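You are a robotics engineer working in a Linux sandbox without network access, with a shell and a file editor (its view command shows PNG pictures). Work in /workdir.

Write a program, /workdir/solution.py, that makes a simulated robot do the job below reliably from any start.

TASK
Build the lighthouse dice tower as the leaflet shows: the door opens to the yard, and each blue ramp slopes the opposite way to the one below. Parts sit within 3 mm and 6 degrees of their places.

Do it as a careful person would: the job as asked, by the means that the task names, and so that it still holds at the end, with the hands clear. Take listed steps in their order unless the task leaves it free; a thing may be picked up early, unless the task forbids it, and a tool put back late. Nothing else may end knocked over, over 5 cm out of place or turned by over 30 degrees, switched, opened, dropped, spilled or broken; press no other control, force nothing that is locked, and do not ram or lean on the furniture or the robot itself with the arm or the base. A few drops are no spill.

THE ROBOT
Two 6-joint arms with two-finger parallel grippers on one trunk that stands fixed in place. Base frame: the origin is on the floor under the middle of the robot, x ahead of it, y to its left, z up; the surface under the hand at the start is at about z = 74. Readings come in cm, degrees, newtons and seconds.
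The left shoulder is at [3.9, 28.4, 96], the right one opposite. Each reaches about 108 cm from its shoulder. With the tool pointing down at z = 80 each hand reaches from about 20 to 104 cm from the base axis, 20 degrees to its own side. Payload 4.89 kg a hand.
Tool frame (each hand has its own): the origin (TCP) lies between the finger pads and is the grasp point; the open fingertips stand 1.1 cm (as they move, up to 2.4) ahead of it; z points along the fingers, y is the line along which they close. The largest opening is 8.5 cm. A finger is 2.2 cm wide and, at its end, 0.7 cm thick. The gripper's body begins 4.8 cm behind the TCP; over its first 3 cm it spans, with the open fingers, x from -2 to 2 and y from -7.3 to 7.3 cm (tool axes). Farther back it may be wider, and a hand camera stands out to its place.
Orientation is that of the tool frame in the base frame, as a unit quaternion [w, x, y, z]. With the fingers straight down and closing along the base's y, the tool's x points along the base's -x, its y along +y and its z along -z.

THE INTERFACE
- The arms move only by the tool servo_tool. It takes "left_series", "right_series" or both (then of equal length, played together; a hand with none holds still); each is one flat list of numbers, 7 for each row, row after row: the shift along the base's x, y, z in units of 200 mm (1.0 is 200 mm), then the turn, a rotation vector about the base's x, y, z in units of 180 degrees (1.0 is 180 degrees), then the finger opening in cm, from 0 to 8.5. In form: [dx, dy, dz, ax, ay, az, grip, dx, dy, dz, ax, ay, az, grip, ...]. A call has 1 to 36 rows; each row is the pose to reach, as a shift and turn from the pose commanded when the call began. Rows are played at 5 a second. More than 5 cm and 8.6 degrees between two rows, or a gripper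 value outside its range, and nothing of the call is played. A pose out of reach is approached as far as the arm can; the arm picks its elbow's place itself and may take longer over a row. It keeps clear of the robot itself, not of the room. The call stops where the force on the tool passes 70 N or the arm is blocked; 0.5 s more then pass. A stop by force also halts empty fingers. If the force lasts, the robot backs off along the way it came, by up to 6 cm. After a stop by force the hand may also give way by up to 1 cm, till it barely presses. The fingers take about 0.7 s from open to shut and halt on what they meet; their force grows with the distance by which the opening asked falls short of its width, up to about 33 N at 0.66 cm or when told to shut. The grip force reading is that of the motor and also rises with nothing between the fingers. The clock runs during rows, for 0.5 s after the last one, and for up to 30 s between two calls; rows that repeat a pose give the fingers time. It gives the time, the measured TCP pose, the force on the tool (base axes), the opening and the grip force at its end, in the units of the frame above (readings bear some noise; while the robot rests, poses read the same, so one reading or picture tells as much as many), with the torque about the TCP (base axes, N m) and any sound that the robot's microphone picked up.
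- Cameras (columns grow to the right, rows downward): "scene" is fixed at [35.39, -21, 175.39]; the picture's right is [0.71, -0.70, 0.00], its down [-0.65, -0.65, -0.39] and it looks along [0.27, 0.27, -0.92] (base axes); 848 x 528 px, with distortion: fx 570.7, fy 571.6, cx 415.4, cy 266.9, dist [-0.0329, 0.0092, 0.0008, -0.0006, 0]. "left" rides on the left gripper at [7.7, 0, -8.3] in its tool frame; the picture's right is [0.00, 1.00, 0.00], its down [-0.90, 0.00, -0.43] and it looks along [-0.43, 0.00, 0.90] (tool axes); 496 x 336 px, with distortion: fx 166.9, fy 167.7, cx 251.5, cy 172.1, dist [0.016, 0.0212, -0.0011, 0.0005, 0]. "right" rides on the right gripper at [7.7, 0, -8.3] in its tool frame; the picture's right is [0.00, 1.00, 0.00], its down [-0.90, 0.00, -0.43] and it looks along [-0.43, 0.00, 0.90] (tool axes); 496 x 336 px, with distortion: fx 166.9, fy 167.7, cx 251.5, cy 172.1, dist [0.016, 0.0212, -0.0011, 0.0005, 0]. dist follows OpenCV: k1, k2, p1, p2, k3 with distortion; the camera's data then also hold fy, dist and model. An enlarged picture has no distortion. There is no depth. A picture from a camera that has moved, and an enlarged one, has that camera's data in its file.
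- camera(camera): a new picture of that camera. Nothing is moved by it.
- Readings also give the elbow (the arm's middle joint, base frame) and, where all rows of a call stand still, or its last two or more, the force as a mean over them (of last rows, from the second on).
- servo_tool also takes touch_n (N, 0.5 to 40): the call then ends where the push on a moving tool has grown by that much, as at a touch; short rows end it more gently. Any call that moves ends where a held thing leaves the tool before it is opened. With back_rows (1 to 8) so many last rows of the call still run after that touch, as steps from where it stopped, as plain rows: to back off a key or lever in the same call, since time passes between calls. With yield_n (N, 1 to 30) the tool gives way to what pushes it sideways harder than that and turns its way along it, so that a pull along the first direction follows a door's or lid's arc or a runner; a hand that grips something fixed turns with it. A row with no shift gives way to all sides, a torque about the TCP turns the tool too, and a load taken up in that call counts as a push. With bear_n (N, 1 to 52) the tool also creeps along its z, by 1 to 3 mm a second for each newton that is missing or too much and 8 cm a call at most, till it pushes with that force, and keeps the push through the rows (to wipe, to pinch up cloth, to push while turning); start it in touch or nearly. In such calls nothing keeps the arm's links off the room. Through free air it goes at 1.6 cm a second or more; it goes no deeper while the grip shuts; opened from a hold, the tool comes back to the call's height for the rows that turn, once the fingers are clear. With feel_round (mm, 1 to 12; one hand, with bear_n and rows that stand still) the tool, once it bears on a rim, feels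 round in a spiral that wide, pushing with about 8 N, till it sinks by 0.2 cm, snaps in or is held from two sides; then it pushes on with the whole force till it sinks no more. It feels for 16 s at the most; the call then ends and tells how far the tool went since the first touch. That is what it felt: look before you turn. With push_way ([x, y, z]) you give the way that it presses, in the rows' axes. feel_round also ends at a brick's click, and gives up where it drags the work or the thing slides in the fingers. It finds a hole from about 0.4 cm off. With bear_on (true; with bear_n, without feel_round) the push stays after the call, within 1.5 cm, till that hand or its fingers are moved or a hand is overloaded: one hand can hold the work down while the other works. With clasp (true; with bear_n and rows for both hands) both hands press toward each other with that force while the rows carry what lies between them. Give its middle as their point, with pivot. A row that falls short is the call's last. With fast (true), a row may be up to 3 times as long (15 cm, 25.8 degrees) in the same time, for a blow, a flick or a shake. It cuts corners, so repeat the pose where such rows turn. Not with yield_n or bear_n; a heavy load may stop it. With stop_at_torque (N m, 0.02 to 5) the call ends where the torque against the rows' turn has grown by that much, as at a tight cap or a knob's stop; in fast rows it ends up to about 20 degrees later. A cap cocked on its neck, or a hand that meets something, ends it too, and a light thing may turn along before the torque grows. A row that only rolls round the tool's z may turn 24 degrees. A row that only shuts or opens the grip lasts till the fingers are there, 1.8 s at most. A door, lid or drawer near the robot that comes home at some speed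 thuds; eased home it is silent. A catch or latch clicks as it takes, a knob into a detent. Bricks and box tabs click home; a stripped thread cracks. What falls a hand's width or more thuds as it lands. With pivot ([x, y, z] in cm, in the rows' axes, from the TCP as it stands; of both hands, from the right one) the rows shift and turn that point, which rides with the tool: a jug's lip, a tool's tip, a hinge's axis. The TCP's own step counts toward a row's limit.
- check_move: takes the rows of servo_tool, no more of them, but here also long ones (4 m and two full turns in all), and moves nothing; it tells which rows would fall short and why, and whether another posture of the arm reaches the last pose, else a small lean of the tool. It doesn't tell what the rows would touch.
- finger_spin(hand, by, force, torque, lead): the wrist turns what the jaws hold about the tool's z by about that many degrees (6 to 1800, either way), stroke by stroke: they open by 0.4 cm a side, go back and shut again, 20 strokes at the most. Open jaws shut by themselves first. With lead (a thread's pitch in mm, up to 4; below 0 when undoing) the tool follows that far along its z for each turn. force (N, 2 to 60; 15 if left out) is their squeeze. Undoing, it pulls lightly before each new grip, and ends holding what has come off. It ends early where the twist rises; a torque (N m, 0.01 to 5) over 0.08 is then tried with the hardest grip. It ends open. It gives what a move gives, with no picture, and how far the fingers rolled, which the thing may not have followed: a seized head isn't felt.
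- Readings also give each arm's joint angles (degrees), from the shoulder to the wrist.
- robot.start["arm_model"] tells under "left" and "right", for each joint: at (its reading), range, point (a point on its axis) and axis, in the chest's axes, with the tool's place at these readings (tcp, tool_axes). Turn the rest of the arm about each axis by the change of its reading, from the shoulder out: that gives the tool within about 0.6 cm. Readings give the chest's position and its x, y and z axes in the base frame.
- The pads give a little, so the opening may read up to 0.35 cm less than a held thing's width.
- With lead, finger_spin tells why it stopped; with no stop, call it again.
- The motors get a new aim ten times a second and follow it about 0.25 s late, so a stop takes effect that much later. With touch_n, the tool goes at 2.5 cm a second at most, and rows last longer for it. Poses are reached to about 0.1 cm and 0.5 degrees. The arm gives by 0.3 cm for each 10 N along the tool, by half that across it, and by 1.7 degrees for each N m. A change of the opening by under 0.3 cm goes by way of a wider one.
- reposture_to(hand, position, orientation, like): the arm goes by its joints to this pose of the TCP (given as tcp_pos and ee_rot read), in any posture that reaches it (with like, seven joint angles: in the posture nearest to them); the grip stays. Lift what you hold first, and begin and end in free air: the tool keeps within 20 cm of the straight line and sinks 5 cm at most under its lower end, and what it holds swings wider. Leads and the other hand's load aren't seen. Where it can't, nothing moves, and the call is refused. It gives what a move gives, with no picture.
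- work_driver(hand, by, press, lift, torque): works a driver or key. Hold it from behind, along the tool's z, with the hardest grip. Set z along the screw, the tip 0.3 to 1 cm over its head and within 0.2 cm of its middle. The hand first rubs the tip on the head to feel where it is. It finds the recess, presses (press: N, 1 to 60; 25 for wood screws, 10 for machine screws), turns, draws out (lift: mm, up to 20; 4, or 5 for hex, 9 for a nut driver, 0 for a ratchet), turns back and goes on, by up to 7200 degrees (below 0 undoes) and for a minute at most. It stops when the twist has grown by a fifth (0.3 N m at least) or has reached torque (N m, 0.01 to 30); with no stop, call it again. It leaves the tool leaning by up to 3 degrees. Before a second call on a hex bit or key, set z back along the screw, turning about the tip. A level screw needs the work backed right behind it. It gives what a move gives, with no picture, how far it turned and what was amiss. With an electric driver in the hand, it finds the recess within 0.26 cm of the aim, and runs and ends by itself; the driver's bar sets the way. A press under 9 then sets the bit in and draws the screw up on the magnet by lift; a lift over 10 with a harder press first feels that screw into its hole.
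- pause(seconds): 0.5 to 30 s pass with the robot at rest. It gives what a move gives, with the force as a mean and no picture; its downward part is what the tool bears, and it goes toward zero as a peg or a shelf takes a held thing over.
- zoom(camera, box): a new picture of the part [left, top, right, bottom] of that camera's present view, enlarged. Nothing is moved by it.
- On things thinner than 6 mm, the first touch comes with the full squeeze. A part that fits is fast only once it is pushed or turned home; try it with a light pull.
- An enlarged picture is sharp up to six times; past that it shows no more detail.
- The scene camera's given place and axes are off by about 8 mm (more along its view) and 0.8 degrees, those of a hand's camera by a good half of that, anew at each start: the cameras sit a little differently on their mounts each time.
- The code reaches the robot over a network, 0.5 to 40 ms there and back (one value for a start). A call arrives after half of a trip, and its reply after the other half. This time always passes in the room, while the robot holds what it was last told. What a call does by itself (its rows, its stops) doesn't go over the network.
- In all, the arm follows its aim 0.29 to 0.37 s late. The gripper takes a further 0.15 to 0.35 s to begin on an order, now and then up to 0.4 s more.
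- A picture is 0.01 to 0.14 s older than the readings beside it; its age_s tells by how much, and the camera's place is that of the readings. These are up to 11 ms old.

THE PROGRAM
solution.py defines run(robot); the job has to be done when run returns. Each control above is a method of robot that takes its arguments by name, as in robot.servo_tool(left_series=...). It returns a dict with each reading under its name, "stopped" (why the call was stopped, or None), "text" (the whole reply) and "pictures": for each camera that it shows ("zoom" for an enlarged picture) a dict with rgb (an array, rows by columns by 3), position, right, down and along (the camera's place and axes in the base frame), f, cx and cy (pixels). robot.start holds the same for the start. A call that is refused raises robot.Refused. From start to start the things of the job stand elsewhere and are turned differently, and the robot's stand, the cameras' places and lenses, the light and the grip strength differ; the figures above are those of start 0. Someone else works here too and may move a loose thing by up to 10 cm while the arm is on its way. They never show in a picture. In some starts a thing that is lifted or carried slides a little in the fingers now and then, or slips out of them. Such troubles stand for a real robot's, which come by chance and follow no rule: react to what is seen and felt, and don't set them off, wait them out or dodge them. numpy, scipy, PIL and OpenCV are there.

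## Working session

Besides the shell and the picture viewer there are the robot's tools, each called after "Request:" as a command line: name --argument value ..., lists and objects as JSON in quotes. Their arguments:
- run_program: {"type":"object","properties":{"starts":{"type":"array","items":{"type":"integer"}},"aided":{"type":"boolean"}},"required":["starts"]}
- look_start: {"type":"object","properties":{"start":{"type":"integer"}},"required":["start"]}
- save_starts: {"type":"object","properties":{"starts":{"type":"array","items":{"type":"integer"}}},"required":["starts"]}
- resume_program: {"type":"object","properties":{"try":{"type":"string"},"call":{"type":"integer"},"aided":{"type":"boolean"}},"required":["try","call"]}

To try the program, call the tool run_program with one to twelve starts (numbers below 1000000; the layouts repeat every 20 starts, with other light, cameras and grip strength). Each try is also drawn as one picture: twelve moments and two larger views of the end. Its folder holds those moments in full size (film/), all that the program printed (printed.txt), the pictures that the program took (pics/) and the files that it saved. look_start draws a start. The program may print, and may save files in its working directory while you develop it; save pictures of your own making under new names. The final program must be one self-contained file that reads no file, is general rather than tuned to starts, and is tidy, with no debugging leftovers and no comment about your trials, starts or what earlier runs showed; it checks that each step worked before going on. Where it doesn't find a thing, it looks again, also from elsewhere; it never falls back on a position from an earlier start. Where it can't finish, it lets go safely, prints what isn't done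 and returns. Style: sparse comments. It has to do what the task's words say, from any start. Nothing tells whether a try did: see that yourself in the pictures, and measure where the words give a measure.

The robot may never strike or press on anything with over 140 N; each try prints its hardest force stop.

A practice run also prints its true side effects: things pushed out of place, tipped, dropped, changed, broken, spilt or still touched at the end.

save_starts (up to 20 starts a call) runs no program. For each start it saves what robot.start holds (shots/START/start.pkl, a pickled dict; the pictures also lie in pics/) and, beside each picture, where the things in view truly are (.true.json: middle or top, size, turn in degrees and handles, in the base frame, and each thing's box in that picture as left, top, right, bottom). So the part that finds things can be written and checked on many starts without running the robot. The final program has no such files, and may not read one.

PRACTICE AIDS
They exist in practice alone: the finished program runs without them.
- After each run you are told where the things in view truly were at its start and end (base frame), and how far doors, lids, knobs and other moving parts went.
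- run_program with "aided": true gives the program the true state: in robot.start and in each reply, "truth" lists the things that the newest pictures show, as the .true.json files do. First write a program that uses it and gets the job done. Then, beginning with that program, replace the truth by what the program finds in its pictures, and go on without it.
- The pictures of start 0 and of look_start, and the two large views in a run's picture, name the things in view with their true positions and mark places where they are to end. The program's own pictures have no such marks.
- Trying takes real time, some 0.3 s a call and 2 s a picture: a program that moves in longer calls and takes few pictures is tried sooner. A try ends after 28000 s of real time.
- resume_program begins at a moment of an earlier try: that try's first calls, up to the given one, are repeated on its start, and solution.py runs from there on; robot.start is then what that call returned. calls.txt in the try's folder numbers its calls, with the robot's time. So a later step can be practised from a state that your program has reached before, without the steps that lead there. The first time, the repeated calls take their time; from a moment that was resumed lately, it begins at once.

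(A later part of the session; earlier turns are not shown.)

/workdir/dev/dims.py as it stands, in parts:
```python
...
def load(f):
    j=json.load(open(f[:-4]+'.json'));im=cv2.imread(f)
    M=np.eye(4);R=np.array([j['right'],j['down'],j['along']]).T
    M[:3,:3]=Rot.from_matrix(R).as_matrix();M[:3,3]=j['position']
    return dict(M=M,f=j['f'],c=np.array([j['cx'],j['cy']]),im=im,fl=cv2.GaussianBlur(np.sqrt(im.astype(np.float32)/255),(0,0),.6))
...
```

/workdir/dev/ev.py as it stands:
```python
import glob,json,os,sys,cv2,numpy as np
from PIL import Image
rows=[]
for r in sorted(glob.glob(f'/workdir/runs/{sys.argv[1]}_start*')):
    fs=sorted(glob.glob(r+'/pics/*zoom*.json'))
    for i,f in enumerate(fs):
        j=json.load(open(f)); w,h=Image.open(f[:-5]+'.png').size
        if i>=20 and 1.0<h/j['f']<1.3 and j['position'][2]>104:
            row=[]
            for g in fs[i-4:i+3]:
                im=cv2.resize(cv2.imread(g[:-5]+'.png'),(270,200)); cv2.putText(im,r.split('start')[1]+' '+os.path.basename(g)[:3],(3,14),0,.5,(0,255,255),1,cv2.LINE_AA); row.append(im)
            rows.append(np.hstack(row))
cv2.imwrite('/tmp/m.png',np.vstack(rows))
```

View /tmp/m.png

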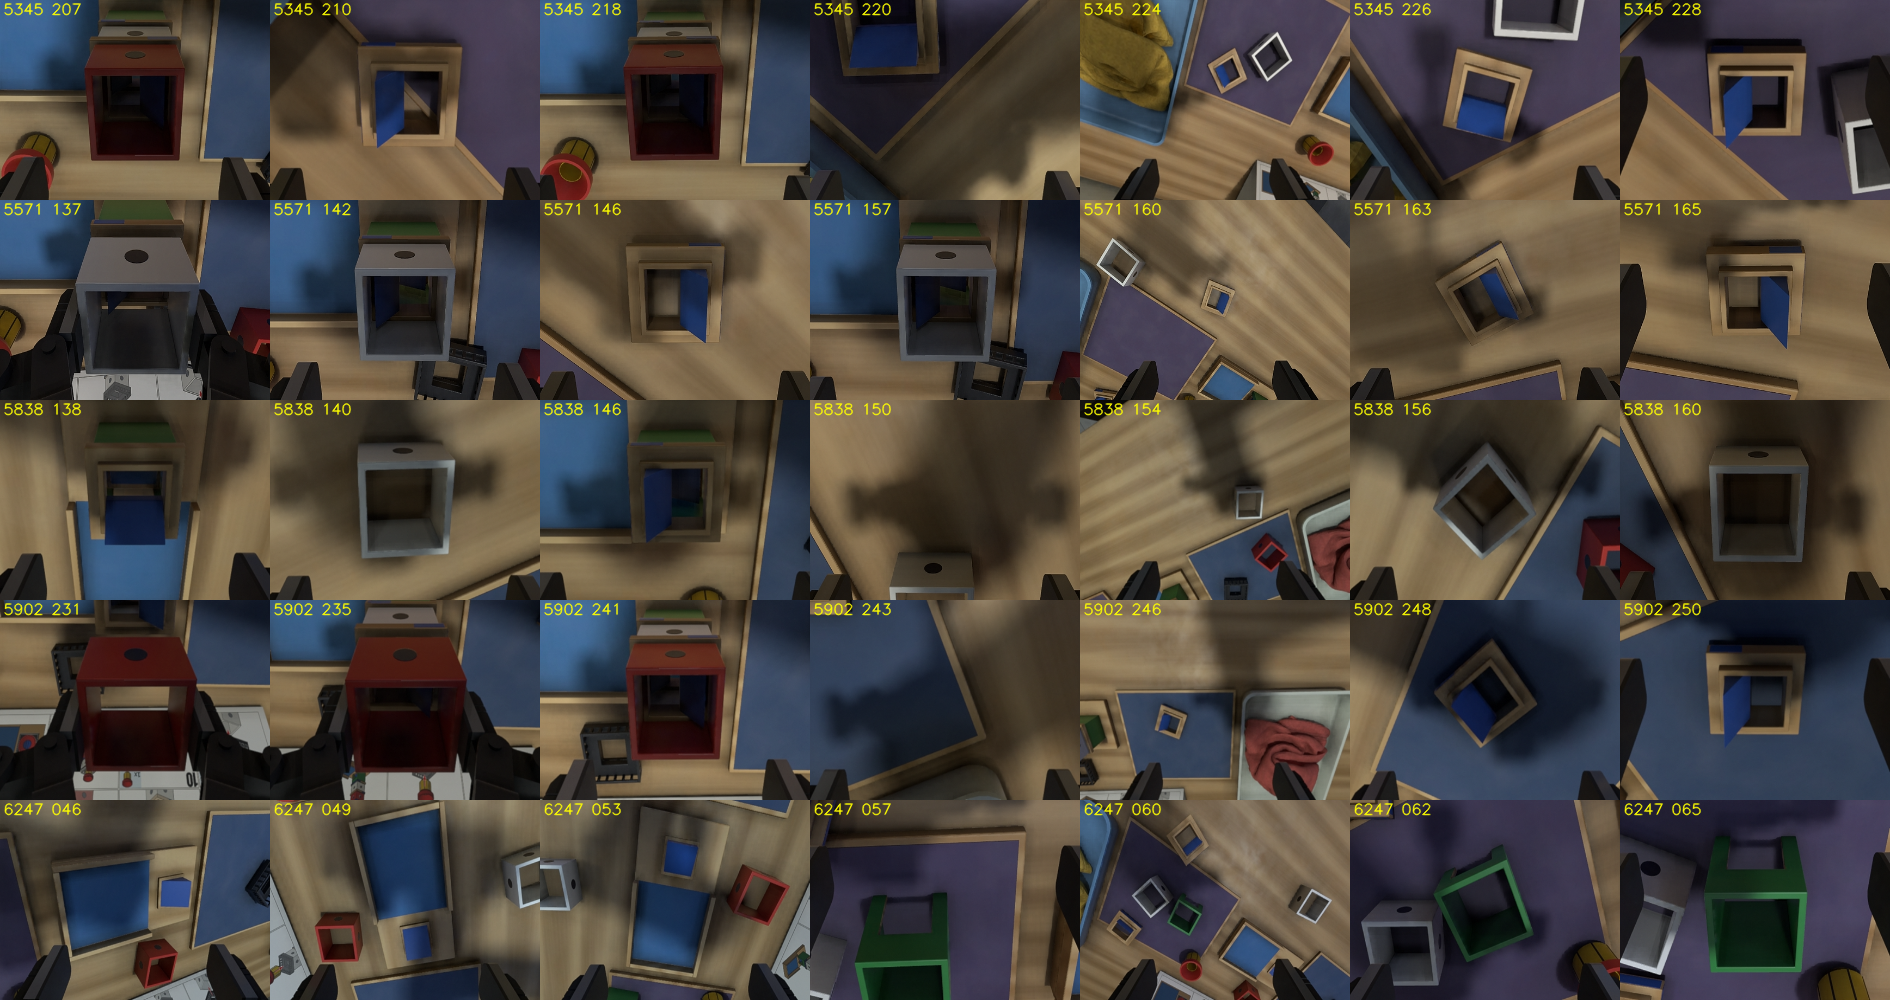

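Request:
run_program --starts '[7001,7124,7248,7373,7495,7516,7637,7759,7860,7923,8009,8138]'

```text
start 7001: the program ran to its end; ended at 555 s after 323 calls; force stops 0; side effects: none; picture: runs/020_start7001/film.png
truly, at the start (base frame, cm): green door storey middle [51.4, -15.9, 77.4], turned 121.0 degrees; ramp deck middle [75.3, 38.6, 75.6], turned -178.0 degrees; white storey middle [69.5, 17.0, 76.0], turned 75.0 degrees; ramp deck middle [43.3, -8.1, 75.6], turned -3.0 degrees; red storey middle [49.5, 34.1, 76.9], turned -86.0 degrees; ramp deck middle [75.2, -15.7, 75.6], turned -104.0 degrees; white storey middle [64.8, -3.0, 76.9], turned -84.0 degrees; black gallery middle [64.2, 29.4, 76.2], turned 14.0 degrees; yellow lamp room middle [67.7, 6.3, 76.6], turned -152.0 degrees; blue parts board middle [59.3, 38.0, 74.4], turned -90.0 degrees; red t-shirt middle [64.0, 62.4, 77.6]; white wash tub middle [64.8, 62.8, 76.2], turned 90.0 degrees; purple parts board middle [59.3, -14.0, 74.4], turned -90.0 degrees; dice yard middle [56.8, 12.0, 75.9], turned -90.0 degrees; yellow t-shirt middle [65.6, -38.4, 77.6]; lighthouse leaflet middle [84.3, 12.0, 87.3], turned -90.0 degrees
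truly, at the end (base frame, cm): green door storey middle [56.8, 17.5, 77.9], turned -90.0 degrees; ramp deck middle [56.7, 17.5, 81.5], turned 90.0 degrees; white storey middle [56.7, 17.5, 83.2], turned 0.0 degrees; ramp deck middle [56.6, 17.5, 86.3], turned -90.0 degrees; red storey middle [56.7, 17.5, 87.9], turned -90.0 degrees; ramp deck middle [56.7, 17.5, 91.1], turned 90.0 degrees; white storey middle [56.7, 17.5, 92.7], turned -90.0 degrees; black gallery middle [56.7, 17.5, 95.5], turned 0.0 degrees; yellow lamp room middle [56.7, 17.5, 97.6], turned -138.0 degrees; red t-shirt middle [64.0, 62.4, 77.6]; blue parts board middle [59.3, 38.0, 74.4], turned -90.0 degrees; yellow t-shirt middle [65.6, -38.4, 77.6]; blue wash tub middle [64.8, -38.8, 76.2], turned 90.0 degrees; white wash tub middle [64.8, 62.8, 76.2], turned 90.0 degrees

start 7124: the program ran to its end; ended at 558 s after 317 calls; force stops 0; side effects: none; picture: runs/020_start7124/film.png
truly, at the start (base frame, cm): green door storey middle [53.8, -13.9, 77.4], turned -109.0 degrees; ramp deck middle [73.1, 3.0, 75.6], turned 158.0 degrees; white storey middle [70.3, 19.8, 76.9], turned 177.0 degrees; ramp deck middle [60.8, -22.3, 76.5], turned 110.0 degrees; red storey middle [62.2, 27.3, 76.9], turned 104.0 degrees; ramp deck middle [75.9, -29.9, 76.4], turned -110.0 degrees; white storey middle [54.2, -30.2, 76.9], turned -4.0 degrees; black gallery middle [77.6, 36.1, 75.8], turned -80.0 degrees; yellow lamp room middle [72.0, -16.3, 77.5], turned -56.0 degrees; blue parts board middle [64.3, 28.0, 74.4], turned -90.0 degrees; purple parts board middle [64.3, -24.0, 74.4], turned -90.0 degrees; dice yard middle [61.8, 2.0, 75.9], turned -90.0 degrees; red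 t-shirt middle [69.0, 52.4, 77.6]; white wash tub middle [69.8, 52.8, 76.2], turned 90.0 degrees; yellow t-shirt middle [70.6, -48.4, 77.6]; lighthouse leaflet middle [89.7, 7.0, 87.3], turned -87.0 degrees
truly, at the end (base frame, cm): green door storey middle [61.8, 7.5, 77.9], turned -90.0 degrees; ramp deck middle [61.8, 7.5, 81.5], turned 90.0 degrees; white storey middle [61.8, 7.5, 83.2], turned -180.0 degrees; ramp deck middle [61.7, 7.5, 86.3], turned -90.0 degrees; red storey middle [61.8, 7.5, 87.9], turned 90.0 degrees; ramp deck middle [61.7, 7.4, 91.1], turned 91.0 degrees; white storey middle [61.7, 7.5, 92.7], turned 1.0 degrees; black gallery middle [61.8, 7.5, 95.5], turned 1.0 degrees; yellow lamp room middle [61.8, 7.4, 97.6], turned -8.0 degrees; red t-shirt middle [69.0, 52.4, 77.6]; yellow t-shirt middle [70.6, -48.4, 77.6]; white wash tub middle [69.8, 52.8, 76.2], turned 90.0 degrees; blue wash tub middle [69.8, -48.8, 76.2], turned 90.0 degrees

start 7248: the program ran to its end; ended at 486 s after 279 calls; force stops 0; side effects: none; picture: runs/020_start7248/film.png
truly, at the start (base frame, cm): green door storey middle [66.0, -38.1, 77.4], turned 0.0 degrees; ramp deck middle [47.7, -16.1, 75.6], turned 162.0 degrees; white storey middle [64.5, 30.4, 76.9], turned 103.0 degrees; ramp deck middle [82.4, -29.6, 75.6], turned -87.0 degrees; red storey middle [53.5, 28.6, 76.9], turned 61.0 degrees; ramp deck middle [41.8, -33.1, 75.6], turned -4.0 degrees; white storey middle [67.8, -18.6, 76.9], turned 29.0 degrees; black gallery middle [73.8, 21.3, 76.2], turned 95.0 degrees; yellow lamp room middle [74.1, 3.8, 76.6], turned -75.0 degrees; blue parts board middle [64.3, 23.0, 74.4], turned -90.0 degrees; red t-shirt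 middle [69.0, 47.4, 77.6]; purple parts board middle [64.3, -29.0, 74.4], turned -90.0 degrees; white wash tub middle [69.8, 47.8, 76.2], turned 90.0 degrees; lighthouse leaflet middle [91.2, 1.6, 87.3], turned -88.0 degrees; dice yard middle [61.8, -3.0, 75.9], turned -90.0 degrees; yellow t-shirt middle [70.6, -53.4, 77.6]
truly, at the end (base frame, cm): green door storey middle [61.7, 2.5, 77.9], turned -90.0 degrees; ramp deck middle [61.7, 2.5, 81.5], turned 90.0 degrees; white storey middle [61.6, 2.5, 92.7], turned -180.0 degrees; ramp deck middle [61.6, 2.5, 86.3], turned -90.0 degrees; red storey middle [61.6, 2.6, 87.9], turned 90.0 degrees; ramp deck middle [61.6, 2.6, 91.1], turned 90.0 degrees; white storey middle [61.6, 2.6, 83.2], turned 90.0 degrees; black gallery middle [61.7, 2.6, 95.5], turned 90.0 degrees; yellow lamp room middle [61.7, 2.5, 97.6], turned -95.0 degrees; red t-shirt middle [69.0, 47.4, 77.6]; yellow t-shirt middle [70.6, -53.4, 77.6]; white wash tub middle [69.8, 47.8, 76.2], turned 90.0 degrees; blue wash tub middle [69.8, -53.8, 76.2], turned 90.0 degrees

start 7373: the program ran to its end; ended at 483 s after 281 calls; force stops 0; side effects: none; picture: runs/020_start7373/film.png
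truly, at the start (base frame, cm): green door storey middle [84.9, 14.4, 76.5], turned -133.0 degrees; ramp deck middle [63.5, 27.8, 76.5], turned -146.0 degrees; white storey middle [76.8, 46.7, 76.9], turned 37.0 degrees; ramp deck middle [59.4, 13.3, 75.6], turned 172.0 degrees; red storey middle [65.4, 41.8, 76.9], turned 10.0 degrees; ramp deck middle [77.2, -14.7, 76.5], turned -47.0 degrees; white storey middle [52.7, -19.8, 76.0], turned 69.0 degrees; black gallery middle [73.1, 32.9, 76.2], turned -144.0 degrees; yellow lamp room middle [77.1, -4.9, 77.5], turned 167.0 degrees; purple parts board middle [74.3, -14.0, 74.4], turned -90.0 degrees; blue parts board middle [74.3, 38.0, 74.4], turned -90.0 degrees; dice yard middle [71.8, 12.0, 75.9], turned -90.0 degrees; red t-shirt middle [79.0, 62.4, 77.6]; white wash tub middle [79.8, 62.8, 76.2], turned 90.0 degrees
truly, at the end (base frame, cm): green door storey middle [71.8, 17.5, 77.9], turned -90.0 degrees; ramp deck middle [71.8, 17.6, 81.5], turned 90.0 degrees; white storey middle [71.8, 17.6, 83.2], turned 90.0 degrees; ramp deck middle [71.8, 17.6, 86.3], turned -90.0 degrees; red storey middle [71.8, 17.6, 87.9], turned 0.0 degrees; ramp deck middle [71.8, 17.6, 91.1], turned 90.0 degrees; white storey middle [71.9, 17.5, 92.7], turned 90.0 degrees; black gallery middle [71.8, 17.5, 95.5], turned -180.0 degrees; yellow lamp room middle [71.8, 17.5, 97.6], turned 168.0 degrees

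start 7495: the program ran to its end; ended at 561 s after 303 calls; force stops 0; side effects: none; picture: runs/020_start7495/film.png
truly, at the start (base frame, cm): green door storey middle [50.5, -2.7, 76.5], turned 46.0 degrees; ramp deck middle [45.5, 28.4, 75.6], turned -123.0 degrees; white storey middle [70.7, 37.2, 76.9], turned 82.0 degrees; ramp deck middle [40.9, -26.5, 75.6], turned -64.0 degrees; red storey middle [61.0, 31.0, 76.9], turned 94.0 degrees; ramp deck middle [72.7, -25.6, 76.5], turned -169.0 degrees; white storey middle [58.8, -32.8, 76.9], turned -90.0 degrees; black gallery middle [74.0, -2.7, 75.3], turned -31.0 degrees; yellow lamp room middle [74.2, -16.1, 77.5], turned 74.0 degrees; purple parts board middle [64.3, -24.0, 74.4], turned -90.0 degrees; blue parts board middle [64.3, 28.0, 74.4], turned -90.0 degrees; red t-shirt middle [69.0, 52.4, 77.6]; dice yard middle [61.8, 2.0, 75.9], turned -90.0 degrees; white wash tub middle [69.8, 52.8, 76.2], turned 90.0 degrees; yellow t-shirt middle [70.6, -48.4, 77.6]; blue wash tub middle [69.8, -48.8, 76.2], turned 90.0 degrees
truly, at the end (base frame, cm): green door storey middle [61.8, 7.5, 77.9], turned -90.0 degrees; ramp deck middle [61.8, 7.5, 81.5], turned 90.0 degrees; white storey middle [61.8, 7.5, 83.2], turned 0.0 degrees; ramp deck middle [61.8, 7.5, 91.1], turned 90.0 degrees; red storey middle [61.8, 7.5, 87.9], turned 90.0 degrees; ramp deck middle [61.8, 7.5, 86.3], turned -90.0 degrees; white storey middle [61.8, 7.5, 92.7], turned 0.0 degrees; black gallery middle [61.8, 7.5, 95.5], turned -90.0 degrees; yellow lamp room middle [61.8, 7.5, 97.6], turned 91.0 degrees; red t-shirt middle [69.0, 52.4, 77.6]; yellow t-shirt middle [70.6, -48.4, 77.6]; blue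 wash tub middle [69.8, -48.8, 76.2], turned 90.0 degrees; white wash tub middle [69.8, 52.8, 76.2], turned 90.0 degrees

start 7516: the program ran to its end; ended at 482 s after 278 calls; force stops 0; side effects: none; picture: runs/020_start7516/film.png
truly, at the start (base frame, cm): green door storey middle [56.2, -31.8, 77.4], turned -142.0 degrees; ramp deck middle [48.0, 6.3, 75.6], turned 128.0 degrees; white storey middle [76.0, 29.7, 76.8], turned 99.0 degrees; ramp deck middle [58.8, -24.0, 76.5], turned -90.0 degrees; red storey middle [61.0, 34.0, 76.9], turned -23.0 degrees; ramp deck middle [70.6, -31.8, 76.5], turned 66.0 degrees; white storey middle [47.7, -16.0, 76.0], turned 0.0 degrees; black gallery middle [49.0, 16.9, 75.3], turned -136.0 degrees; yellow lamp room middle [65.2, -14.5, 77.5], turned -40.0 degrees; purple parts board middle [64.3, -24.0, 74.4], turned -90.0 degrees; yellow t-shirt middle [70.6, -48.4, 77.6]; blue parts board middle [64.3, 28.0, 74.4], turned -90.0 degrees; blue wash tub middle [69.8, -48.8, 76.2], turned 90.0 degrees; red t-shirt middle [69.0, 52.4, 77.6]; dice yard middle [61.8, 2.0, 75.9], turned -90.0 degrees; white wash tub middle [69.8, 52.8, 76.2], turned 90.0 degrees
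truly, at the end (base frame, cm): green door storey middle [61.7, 7.5, 77.9], turned -90.0 degrees; ramp deck middle [61.7, 7.5, 81.5], turned 90.0 degrees; white storey middle [61.7, 7.5, 83.2], turned 90.0 degrees; ramp deck middle [61.7, 7.5, 86.3], turned -90.0 degrees; red storey middle [61.7, 7.5, 87.9], turned 0.0 degrees; ramp deck middle [61.7, 7.5, 91.1], turned 90.0 degrees; white storey middle [61.8, 7.5, 92.7], turned 0.0 degrees; black gallery middle [61.8, 7.5, 95.5], turned -180.0 degrees; yellow lamp room middle [61.8, 7.4, 97.6], turned -4.0 degrees; red t-shirt middle [69.0, 52.4, 77.6]; yellow t-shirt middle [70.6, -48.4, 77.6]; white wash tub middle [69.8, 52.8, 76.2], turned 90.0 degrees; blue wash tub middle [69.8, -48.8, 76.2], turned 90.0 degrees

start 7637: the program ran to its end; ended at 588 s after 352 calls; force stops 0; side effects: none; picture: runs/020_start7637/film.png
truly, at the start (base frame, cm): green door storey middle [82.8, -6.4, 76.5], turned -90.0 degrees; ramp deck middle [94.5, 27.5, 75.6], turned -49.0 degrees; white storey middle [78.5, 29.3, 76.9], turned 61.0 degrees; ramp deck middle [79.6, -19.2, 76.5], turned -128.0 degrees; red storey middle [66.8, 26.8, 76.9], turned -15.0 degrees; ramp deck middle [98.0, -32.5, 75.6], turned 5.0 degrees; white storey middle [68.8, -37.8, 76.9], turned -90.0 degrees; black gallery middle [82.2, 8.6, 75.9], turned -170.0 degrees; yellow lamp room middle [67.2, -18.0, 77.5], turned 77.0 degrees; purple parts board middle [74.3, -29.0, 74.4], turned -90.0 degrees; yellow t-shirt middle [80.6, -53.4, 77.6]; dice yard middle [71.8, -3.0, 75.9], turned -90.0 degrees; blue wash tub middle [79.8, -53.8, 76.2], turned 90.0 degrees; blue parts board middle [74.3, 23.0, 74.4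], turned -90.0 degrees
truly, at the end (base frame, cm): green door storey middle [71.8, 2.5, 77.9], turned -90.0 degrees; ramp deck middle [71.8, 2.5, 86.3], turned -90.0 degrees; white storey middle [71.8, 2.5, 83.2], turned 90.0 degrees; ramp deck middle [71.8, 2.5, 81.5], turned 90.0 degrees; red storey middle [71.8, 2.4, 87.9], turned 0.0 degrees; ramp deck middle [71.8, 2.5, 91.1], turned 90.0 degrees; white storey middle [71.8, 2.5, 92.7], turned 0.0 degrees; black gallery middle [71.9, 2.4, 95.5], turned 0.0 degrees; yellow lamp room middle [71.9, 2.5, 97.6], turned 90.0 degrees

start 7759: the program ran to its end; ended at 482 s after 270 calls; force stops 0; side effects: none; picture: runs/020_start7759/film.png
truly, at the start (base frame, cm): green door storey middle [49.9, -17.5, 76.5], turned -79.0 degrees; ramp deck middle [78.4, 2.0, 75.6], turned -61.0 degrees; white storey middle [60.0, 32.5, 76.9], turned 24.0 degrees; ramp deck middle [78.6, -9.5, 76.2], turned 148.0 degrees; red storey middle [47.8, 17.7, 76.0], turned -142.0 degrees; ramp deck middle [54.0, -28.0, 75.6], turned -65.0 degrees; white storey middle [51.1, -1.5, 76.0], turned -21.0 degrees; black gallery middle [67.1, 22.3, 76.2], turned -62.0 degrees; yellow lamp room middle [72.4, -32.1, 77.5], turned 104.0 degrees; blue parts board middle [69.3, 28.0, 74.4], turned -90.0 degrees; purple parts board middle [69.3, -24.0, 74.4], turned -90.0 degrees; red t-shirt middle [74.0, 52.4, 77.6]; dice yard middle [66.8, 2.0, 75.9], turned -90.0 degrees; yellow t-shirt middle [75.6, -48.4, 77.6]; white wash tub middle [74.8, 52.8, 76.2], turned 90.0 degrees; blue wash tub middle [74.8, -48.8, 76.2], turned 90.0 degrees
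truly, at the end (base frame, cm): green door storey middle [66.7, 7.5, 77.9], turned -90.0 degrees; ramp deck middle [66.7, 7.5, 81.5], turned 91.0 degrees; white storey middle [66.8, 7.5, 92.7], turned 1.0 degrees; ramp deck middle [66.8, 7.5, 86.3], turned -89.0 degrees; red storey middle [66.8, 7.5, 87.9], turned -179.0 degrees; ramp deck middle [66.8, 7.5, 91.1], turned 91.0 degrees; white storey middle [66.8, 7.4, 83.2], turned 1.0 degrees; black gallery middle [66.8, 7.5, 95.5], turned -89.0 degrees; yellow lamp room middle [66.8, 7.5, 97.6], turned -165.0 degrees; red t-shirt middle [74.0, 52.4, 77.6]

start 7860: the program ran to its end; ended at 550 s after 302 calls; force stops 0; side effects: none; picture: runs/020_start7860/film.png
truly, at the start (base frame, cm): green door storey middle [79.4, 14.4, 76.5], turned 92.0 degrees; ramp deck middle [50.9, -2.0, 75.6], turned -101.0 degrees; white storey middle [79.4, -0.2, 76.0], turned -97.0 degrees; ramp deck middle [49.6, -20.9, 75.6], turned -50.0 degrees; red storey middle [66.3, 38.9, 76.9], turned -153.0 degrees; ramp deck middle [67.0, -27.2, 76.5], turned -79.0 degrees; white storey middle [56.5, -11.3, 76.6], turned 21.0 degrees; black gallery middle [79.2, 26.6, 76.2], turned 141.0 degrees; yellow lamp room middle [84.7, -25.5, 76.3], turned -80.0 degrees; blue parts board middle [69.3, 33.0, 74.4], turned -90.0 degrees; purple parts board middle [69.3, -19.0, 74.4], turned -90.0 degrees; red t-shirt middle [74.0, 57.4, 77.6]; dice yard middle [66.8, 7.0, 75.9], turned -90.0 degrees; white wash tub middle [74.8, 57.8, 76.2], turned 90.0 degrees; yellow t-shirt middle [75.6, -43.4, 77.6]; blue wash tub middle [74.8, -43.8, 76.2], turned 90.0 degrees
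truly, at the end (base frame, cm): green door storey middle [66.8, 12.5, 77.9], turned -90.0 degrees; ramp deck middle [66.8, 12.5, 81.5], turned 91.0 degrees; white storey middle [66.8, 12.5, 83.2], turned -89.0 degrees; ramp deck middle [66.8, 12.5, 86.3], turned -89.0 degrees; red storey middle [66.7, 12.5, 87.9], turned -179.0 degrees; ramp deck middle [66.8, 12.5, 91.1], turned 91.0 degrees; white storey middle [66.8, 12.5, 92.7], turned 1.0 degrees; black gallery middle [66.8, 12.5, 95.5], turned -179.0 degrees; yellow lamp room middle [66.8, 12.4, 97.6], turned -40.0 degrees; red t-shirt middle [74.0, 57.4, 77.6]

start 7923: the program ran to its end; ended at 568 s after 314 calls; force stops 0; side effects: none; picture: runs/020_start7923/film.png
truly, at the start (base frame, cm): green door storey middle [53.0, 9.1, 76.5], turned 162.0 degrees; ramp deck middle [52.9, -6.3, 75.6], turned 12.0 degrees; white storey middle [76.8, 34.9, 76.9], turned 125.0 degrees; ramp deck middle [50.3, -22.5, 75.6], turned 42.0 degrees; red storey middle [59.9, 28.6, 76.9], turned 73.0 degrees; ramp deck middle [62.3, -31.1, 76.5], turned -35.0 degrees; white storey middle [83.4, -24.8, 76.5], turned 13.0 degrees; black gallery middle [70.1, 23.9, 76.2], turned 105.0 degrees; yellow lamp room middle [80.1, 6.8, 76.6], turned -130.0 degrees; blue parts board middle [66.8, 27.4, 74.4], turned -88.0 degrees; red t-shirt middle [74.0, 52.4, 77.6]; white wash tub middle [74.8, 52.8, 76.2], turned 90.0 degrees; dice yard middle [66.8, 2.0, 75.9], turned -90.0 degrees; purple parts board middle [69.4, -23.4, 74.4], turned -93.0 degrees
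truly, at the end (base frame, cm): green door storey middle [66.8, 7.5, 77.9], turned -90.0 degrees; ramp deck middle [66.8, 7.6, 81.5], turned 90.0 degrees; white storey middle [66.8, 7.5, 83.2], turned 91.0 degrees; ramp deck middle [66.8, 7.6, 86.3], turned -89.0 degrees; red storey middle [66.8, 7.6, 87.9], turned 91.0 degrees; ramp deck middle [66.8, 7.6, 91.1], turned 91.0 degrees; white storey middle [66.9, 7.5, 92.7], turned -89.0 degrees; black gallery middle [66.8, 7.6, 95.5], turned 91.0 degrees; yellow lamp room middle [66.8, 7.6, 97.6], turned -48.0 degrees; red t-shirt middle [74.0, 52.4, 77.6]

start 8009: the program ran to its end; ended at 647 s after 386 calls; force stops 0; side effects: none; picture: runs/020_start8009/film.png
truly, at the start (base frame, cm): green door storey middle [67.7, -2.5, 76.5], turned -66.0 degrees; ramp deck middle [68.6, 9.2, 75.6], turned -32.0 degrees; white storey middle [66.3, 20.0, 76.9], turned -169.0 degrees; ramp deck middle [43.7, -23.1, 75.6], turned 131.0 degrees; red storey middle [45.7, 24.4, 76.5], turned 128.0 degrees; ramp deck middle [67.9, -31.2, 76.5], turned 153.0 degrees; white storey middle [57.3, -16.0, 76.9], turned -132.0 degrees; black gallery middle [73.5, 29.6, 75.5], turned 137.0 degrees; yellow lamp room middle [68.0, -18.6, 77.5], turned -26.0 degrees; purple parts board middle [59.3, -24.0, 74.4], turned -90.0 degrees; blue parts board middle [59.3, 28.0, 74.4], turned -90.0 degrees; yellow t-shirt middle [65.6, -48.4, 77.6]; blue wash tub middle [64.8, -48.8, 76.2], turned 90.0 degrees; lighthouse leaflet middle [85.2, -1.4, 87.3], turned -93.0 degrees; red t-shirt middle [64.0, 52.4, 77.6]; white wash tub middle [64.8, 52.8, 76.2], turned 90.0 degrees
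truly, at the end (base frame, cm): green door storey middle [56.8, 7.5, 77.9], turned -90.0 degrees; ramp deck middle [56.8, 7.5, 81.5], turned 91.0 degrees; white storey middle [56.8, 7.5, 83.2], turned -179.0 degrees; ramp deck middle [56.8, 7.4, 86.3], turned -89.0 degrees; red storey middle [56.8, 7.5, 87.9], turned 91.0 degrees; ramp deck middle [56.8, 7.5, 91.1], turned 91.0 degrees; white storey middle [56.7, 7.5, 92.7], turned -89.0 degrees; black gallery middle [56.7, 7.5, 95.5], turned -179.0 degrees; yellow lamp room middle [56.7, 7.6, 97.6], turned 2.0 degrees; red t-shirt middle [64.0, 52.4, 77.6]; yellow t-shirt middle [65.6, -48.4, 77.6]; blue wash tub middle [64.8, -48.8, 76.2], turned 90.0 degrees; white wash tub middle [64.8, 52.8, 76.2], turned 90.0 degrees; blue parts board middle [59.3, 28.0, 74.4], turned -90.0 degrees

start 8138: the program ran to its end; ended at 508 s after 289 calls; force stops 0; side effects: none; picture: runs/020_start8138/film.png
truly, at the start (base frame, cm): green door storey middle [50.5, 17.1, 77.4], turned -162.0 degrees; ramp deck middle [46.9, 9.2, 75.6], turned -178.0 degrees; white storey middle [39.3, 27.0, 76.0], turned 68.0 degrees; ramp deck middle [41.2, -21.7, 75.6], turned -106.0 degrees; red storey middle [54.6, 33.8, 76.9], turned 118.0 degrees; ramp deck middle [53.5, -14.0, 76.5], turned 147.0 degrees; white storey middle [54.9, -24.7, 76.9], turned 126.0 degrees; black gallery middle [61.9, 22.9, 76.2], turned -113.0 degrees; yellow lamp room middle [70.2, 10.6, 76.6], turned 4.0 degrees; red t-shirt middle [64.0, 52.4, 77.6]; white wash tub middle [64.8, 52.8, 76.2], turned 90.0 degrees; blue parts board middle [59.3, 28.0, 74.4], turned -90.0 degrees; dice yard middle [56.8, 2.0, 75.9],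 turned -90.0 degrees; purple parts board middle [59.3, -24.0, 74.4], turned -90.0 degrees; lighthouse leaflet middle [85.8, -11.9, 87.3], turned -90.0 degrees
truly, at the end (base frame, cm): green door storey middle [56.8, 7.5, 77.9], turned -90.0 degrees; ramp deck middle [56.8, 7.5, 81.5], turned 90.0 degrees; white storey middle [56.8, 7.5, 83.2], turned 90.0 degrees; ramp deck middle [56.8, 7.5, 91.1], turned 91.0 degrees; red storey middle [56.8, 7.5, 87.9], turned 90.0 degrees; ramp deck middle [56.7, 7.5, 86.3], turned -90.0 degrees; white storey middle [56.8, 7.5, 92.7], turned -180.0 degrees; black gallery middle [56.7, 7.4, 95.5], turned -90.0 degrees; yellow lamp room middle [56.8, 7.5, 97.6], turned -21.0 degrees; red t-shirt middle [64.0, 52.4, 77.6]; yellow t-shirt middle [65.6, -48.4, 77.6]; white wash tub middle [64.8, 52.8, 76.2], turned 90.0 degrees; blue wash tub middle [64.8, -48.8, 76.2], turned 90.0 degrees; blue parts board middle [59.3, 28.0, 74.4], turned -90.0 degrees
```

```bash
cd /workdir && cmp solution.py runs/020_start7001/solution.py && cmp solution.py runs/019_start5100/solution.py && echo same; grep -c 'development only' solution.py; wc -c runs/020_start*/printed.txt | tail -1; python3 dev/ev.py 020 && cp /tmp/m.png /tmp/ev020.png; python3 - <<'E'
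import glob,json,os
from PIL import Image
for r in sorted(glob.glob('/workdir/runs/020_start*')):
    out=[]
    for f in sorted(glob.glob(r+'/pics/*zoom*.json')):
        j=json.load(open(f)); n=int(os.path.basename(f).split('_')[0]); w,h=Image.open(f[:-5]+'.png').size
        out.append((n,round(h/j['f'],2),round(j['position'][2])))
    print(r[-4:],len(out),[o for o in out[20:] if o[1]>.95 and o[2]>104 ])
E
```

```text
same
0
0 total
7001 85 []
7124 83 []
7248 81 []
7373 83 []
7495 88 [(120, 1.11, 108)]
7516 80 []
7637 97 []
7759 80 []
7860 83 []
7923 91 [(265, 1.12, 109)]
8009 103 [(152, 1.11, 109), (297, 1.09, 109)]
8138 80 []
```

View /tmp/ev020.png

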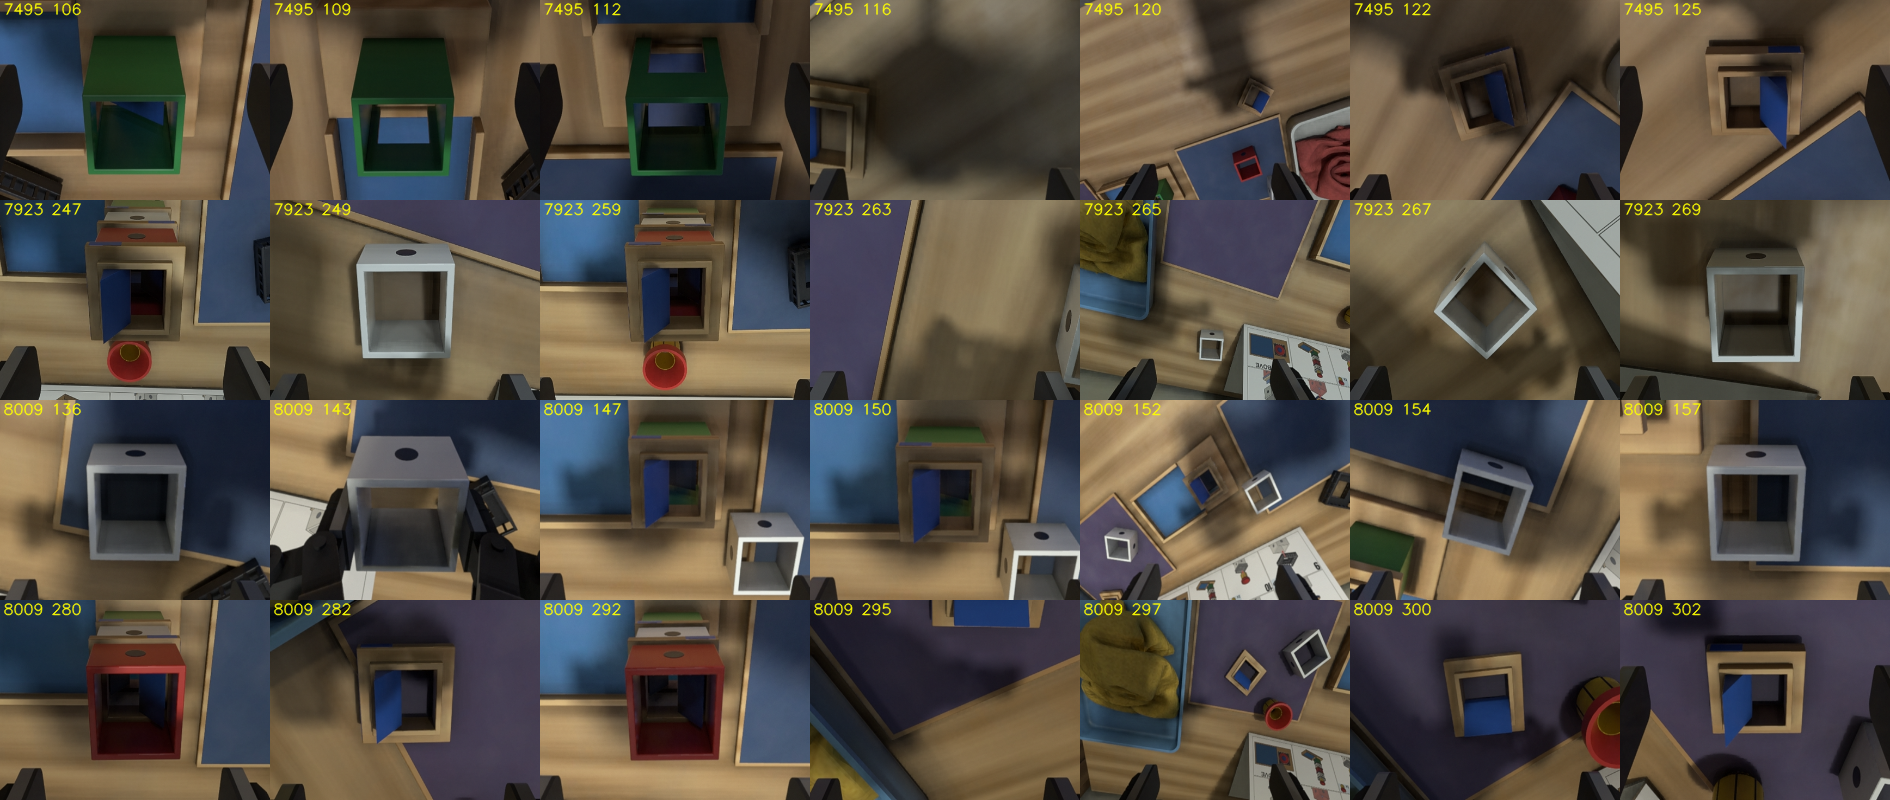

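```bash
cd /workdir && python3 - <<'E'
import glob,os,cv2,numpy as np
rows=[]
for r in ('019_start5100','020_start7637'):
    fs=sorted(glob.glob(f'/workdir/runs/{r}/pics/*zoom*.png'))[20:]
    ims=[]
    for g in fs:
        im=cv2.resize(cv2.imread(g),(140,104)); im=(255*(im/255)**.75).astype(np.uint8)
        cv2.putText(im,r[-4:]+' '+os.path.basename(g)[:3],(2,11),0,.4,(0,255,255),1,cv2.LINE_AA); ims.append(im)
    while len(ims)%14: ims.append(np.zeros_like(ims[0]))
    rows+=[np.hstack(ims[i:i+14]) for i in range(0,len(ims),14)]
cv2.imwrite('/tmp/m2.png',np.vstack(rows))
E
```

```text
(no output)
```

View /tmp/m2.png

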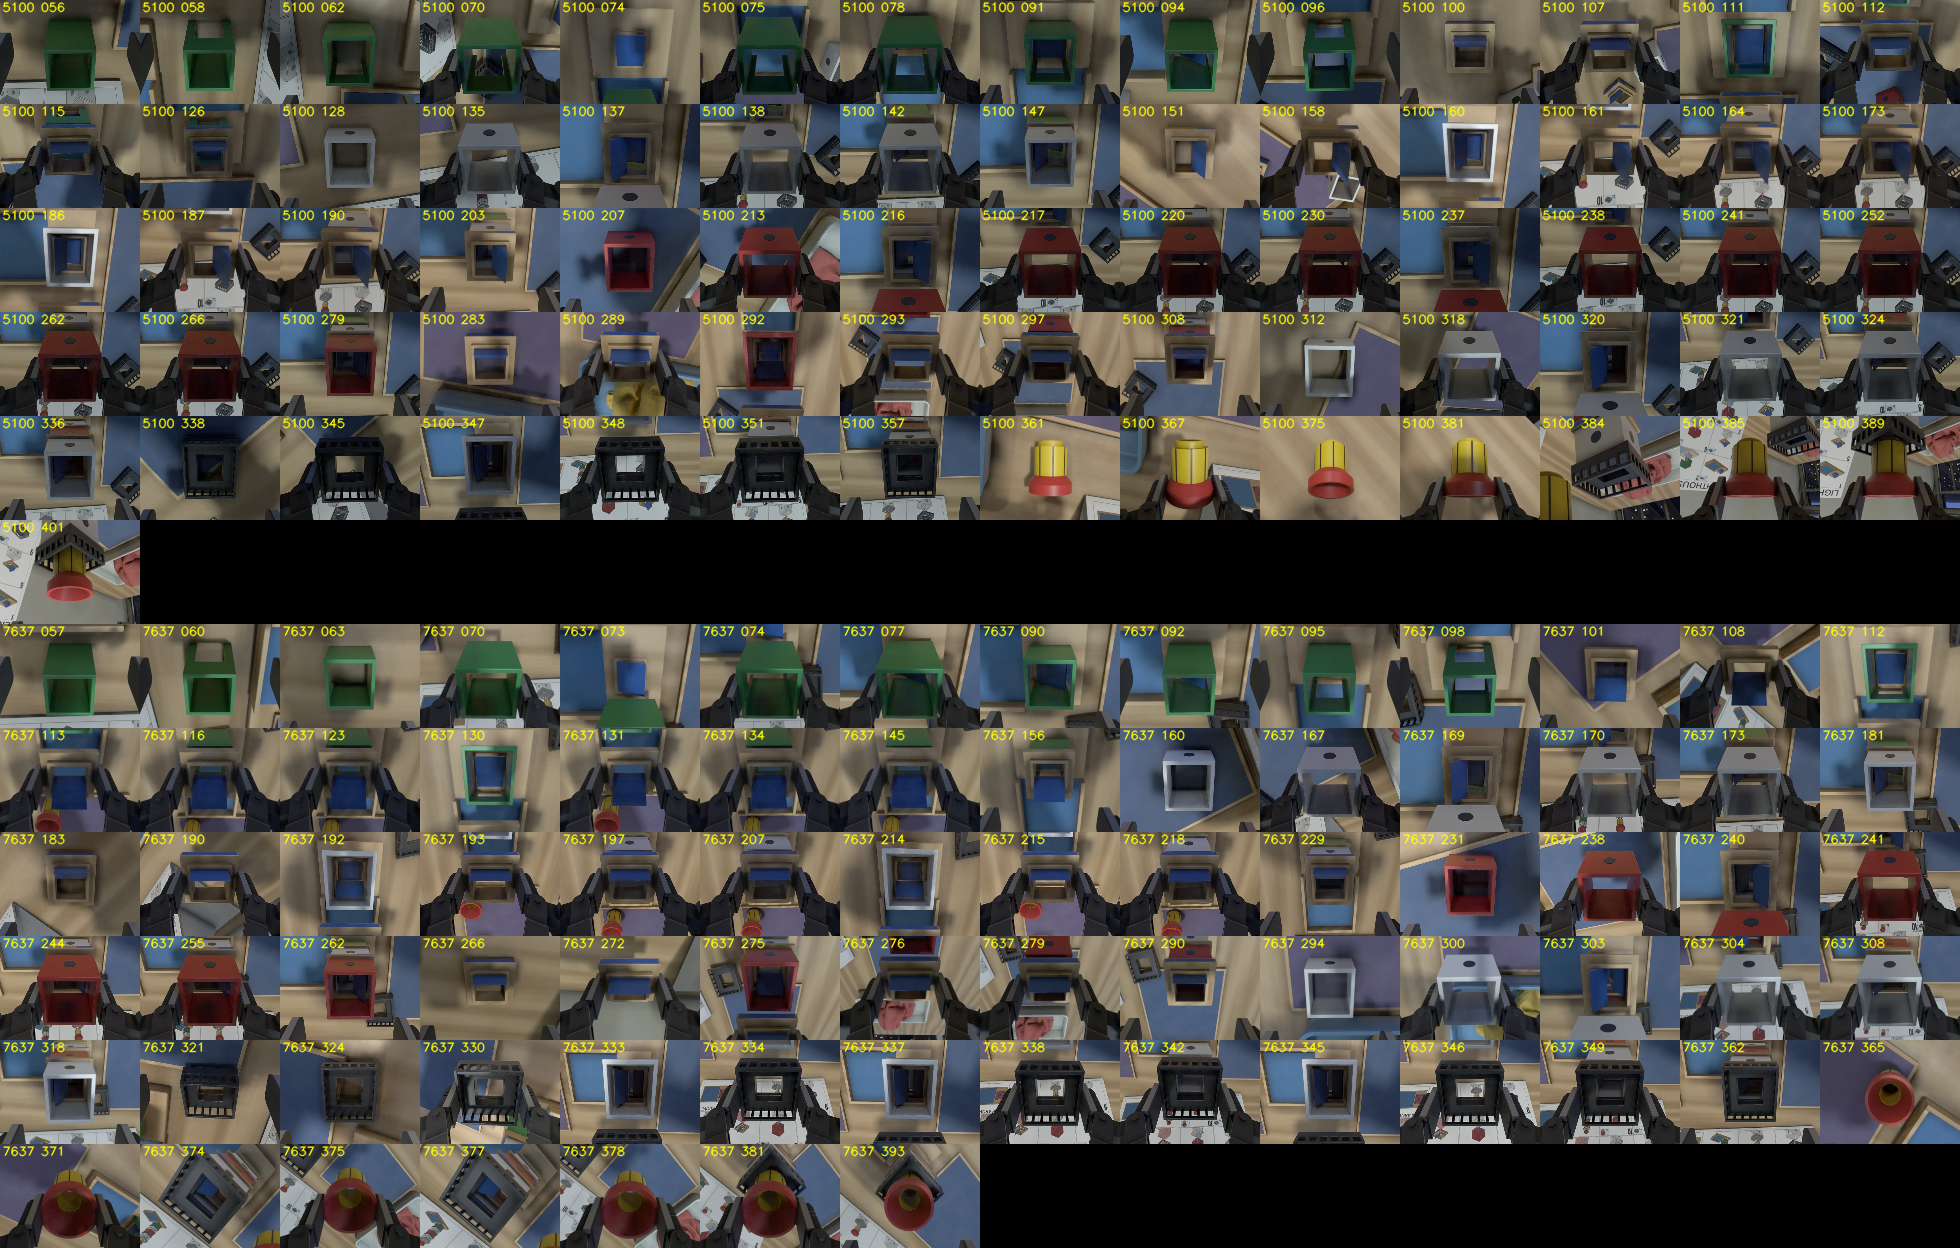

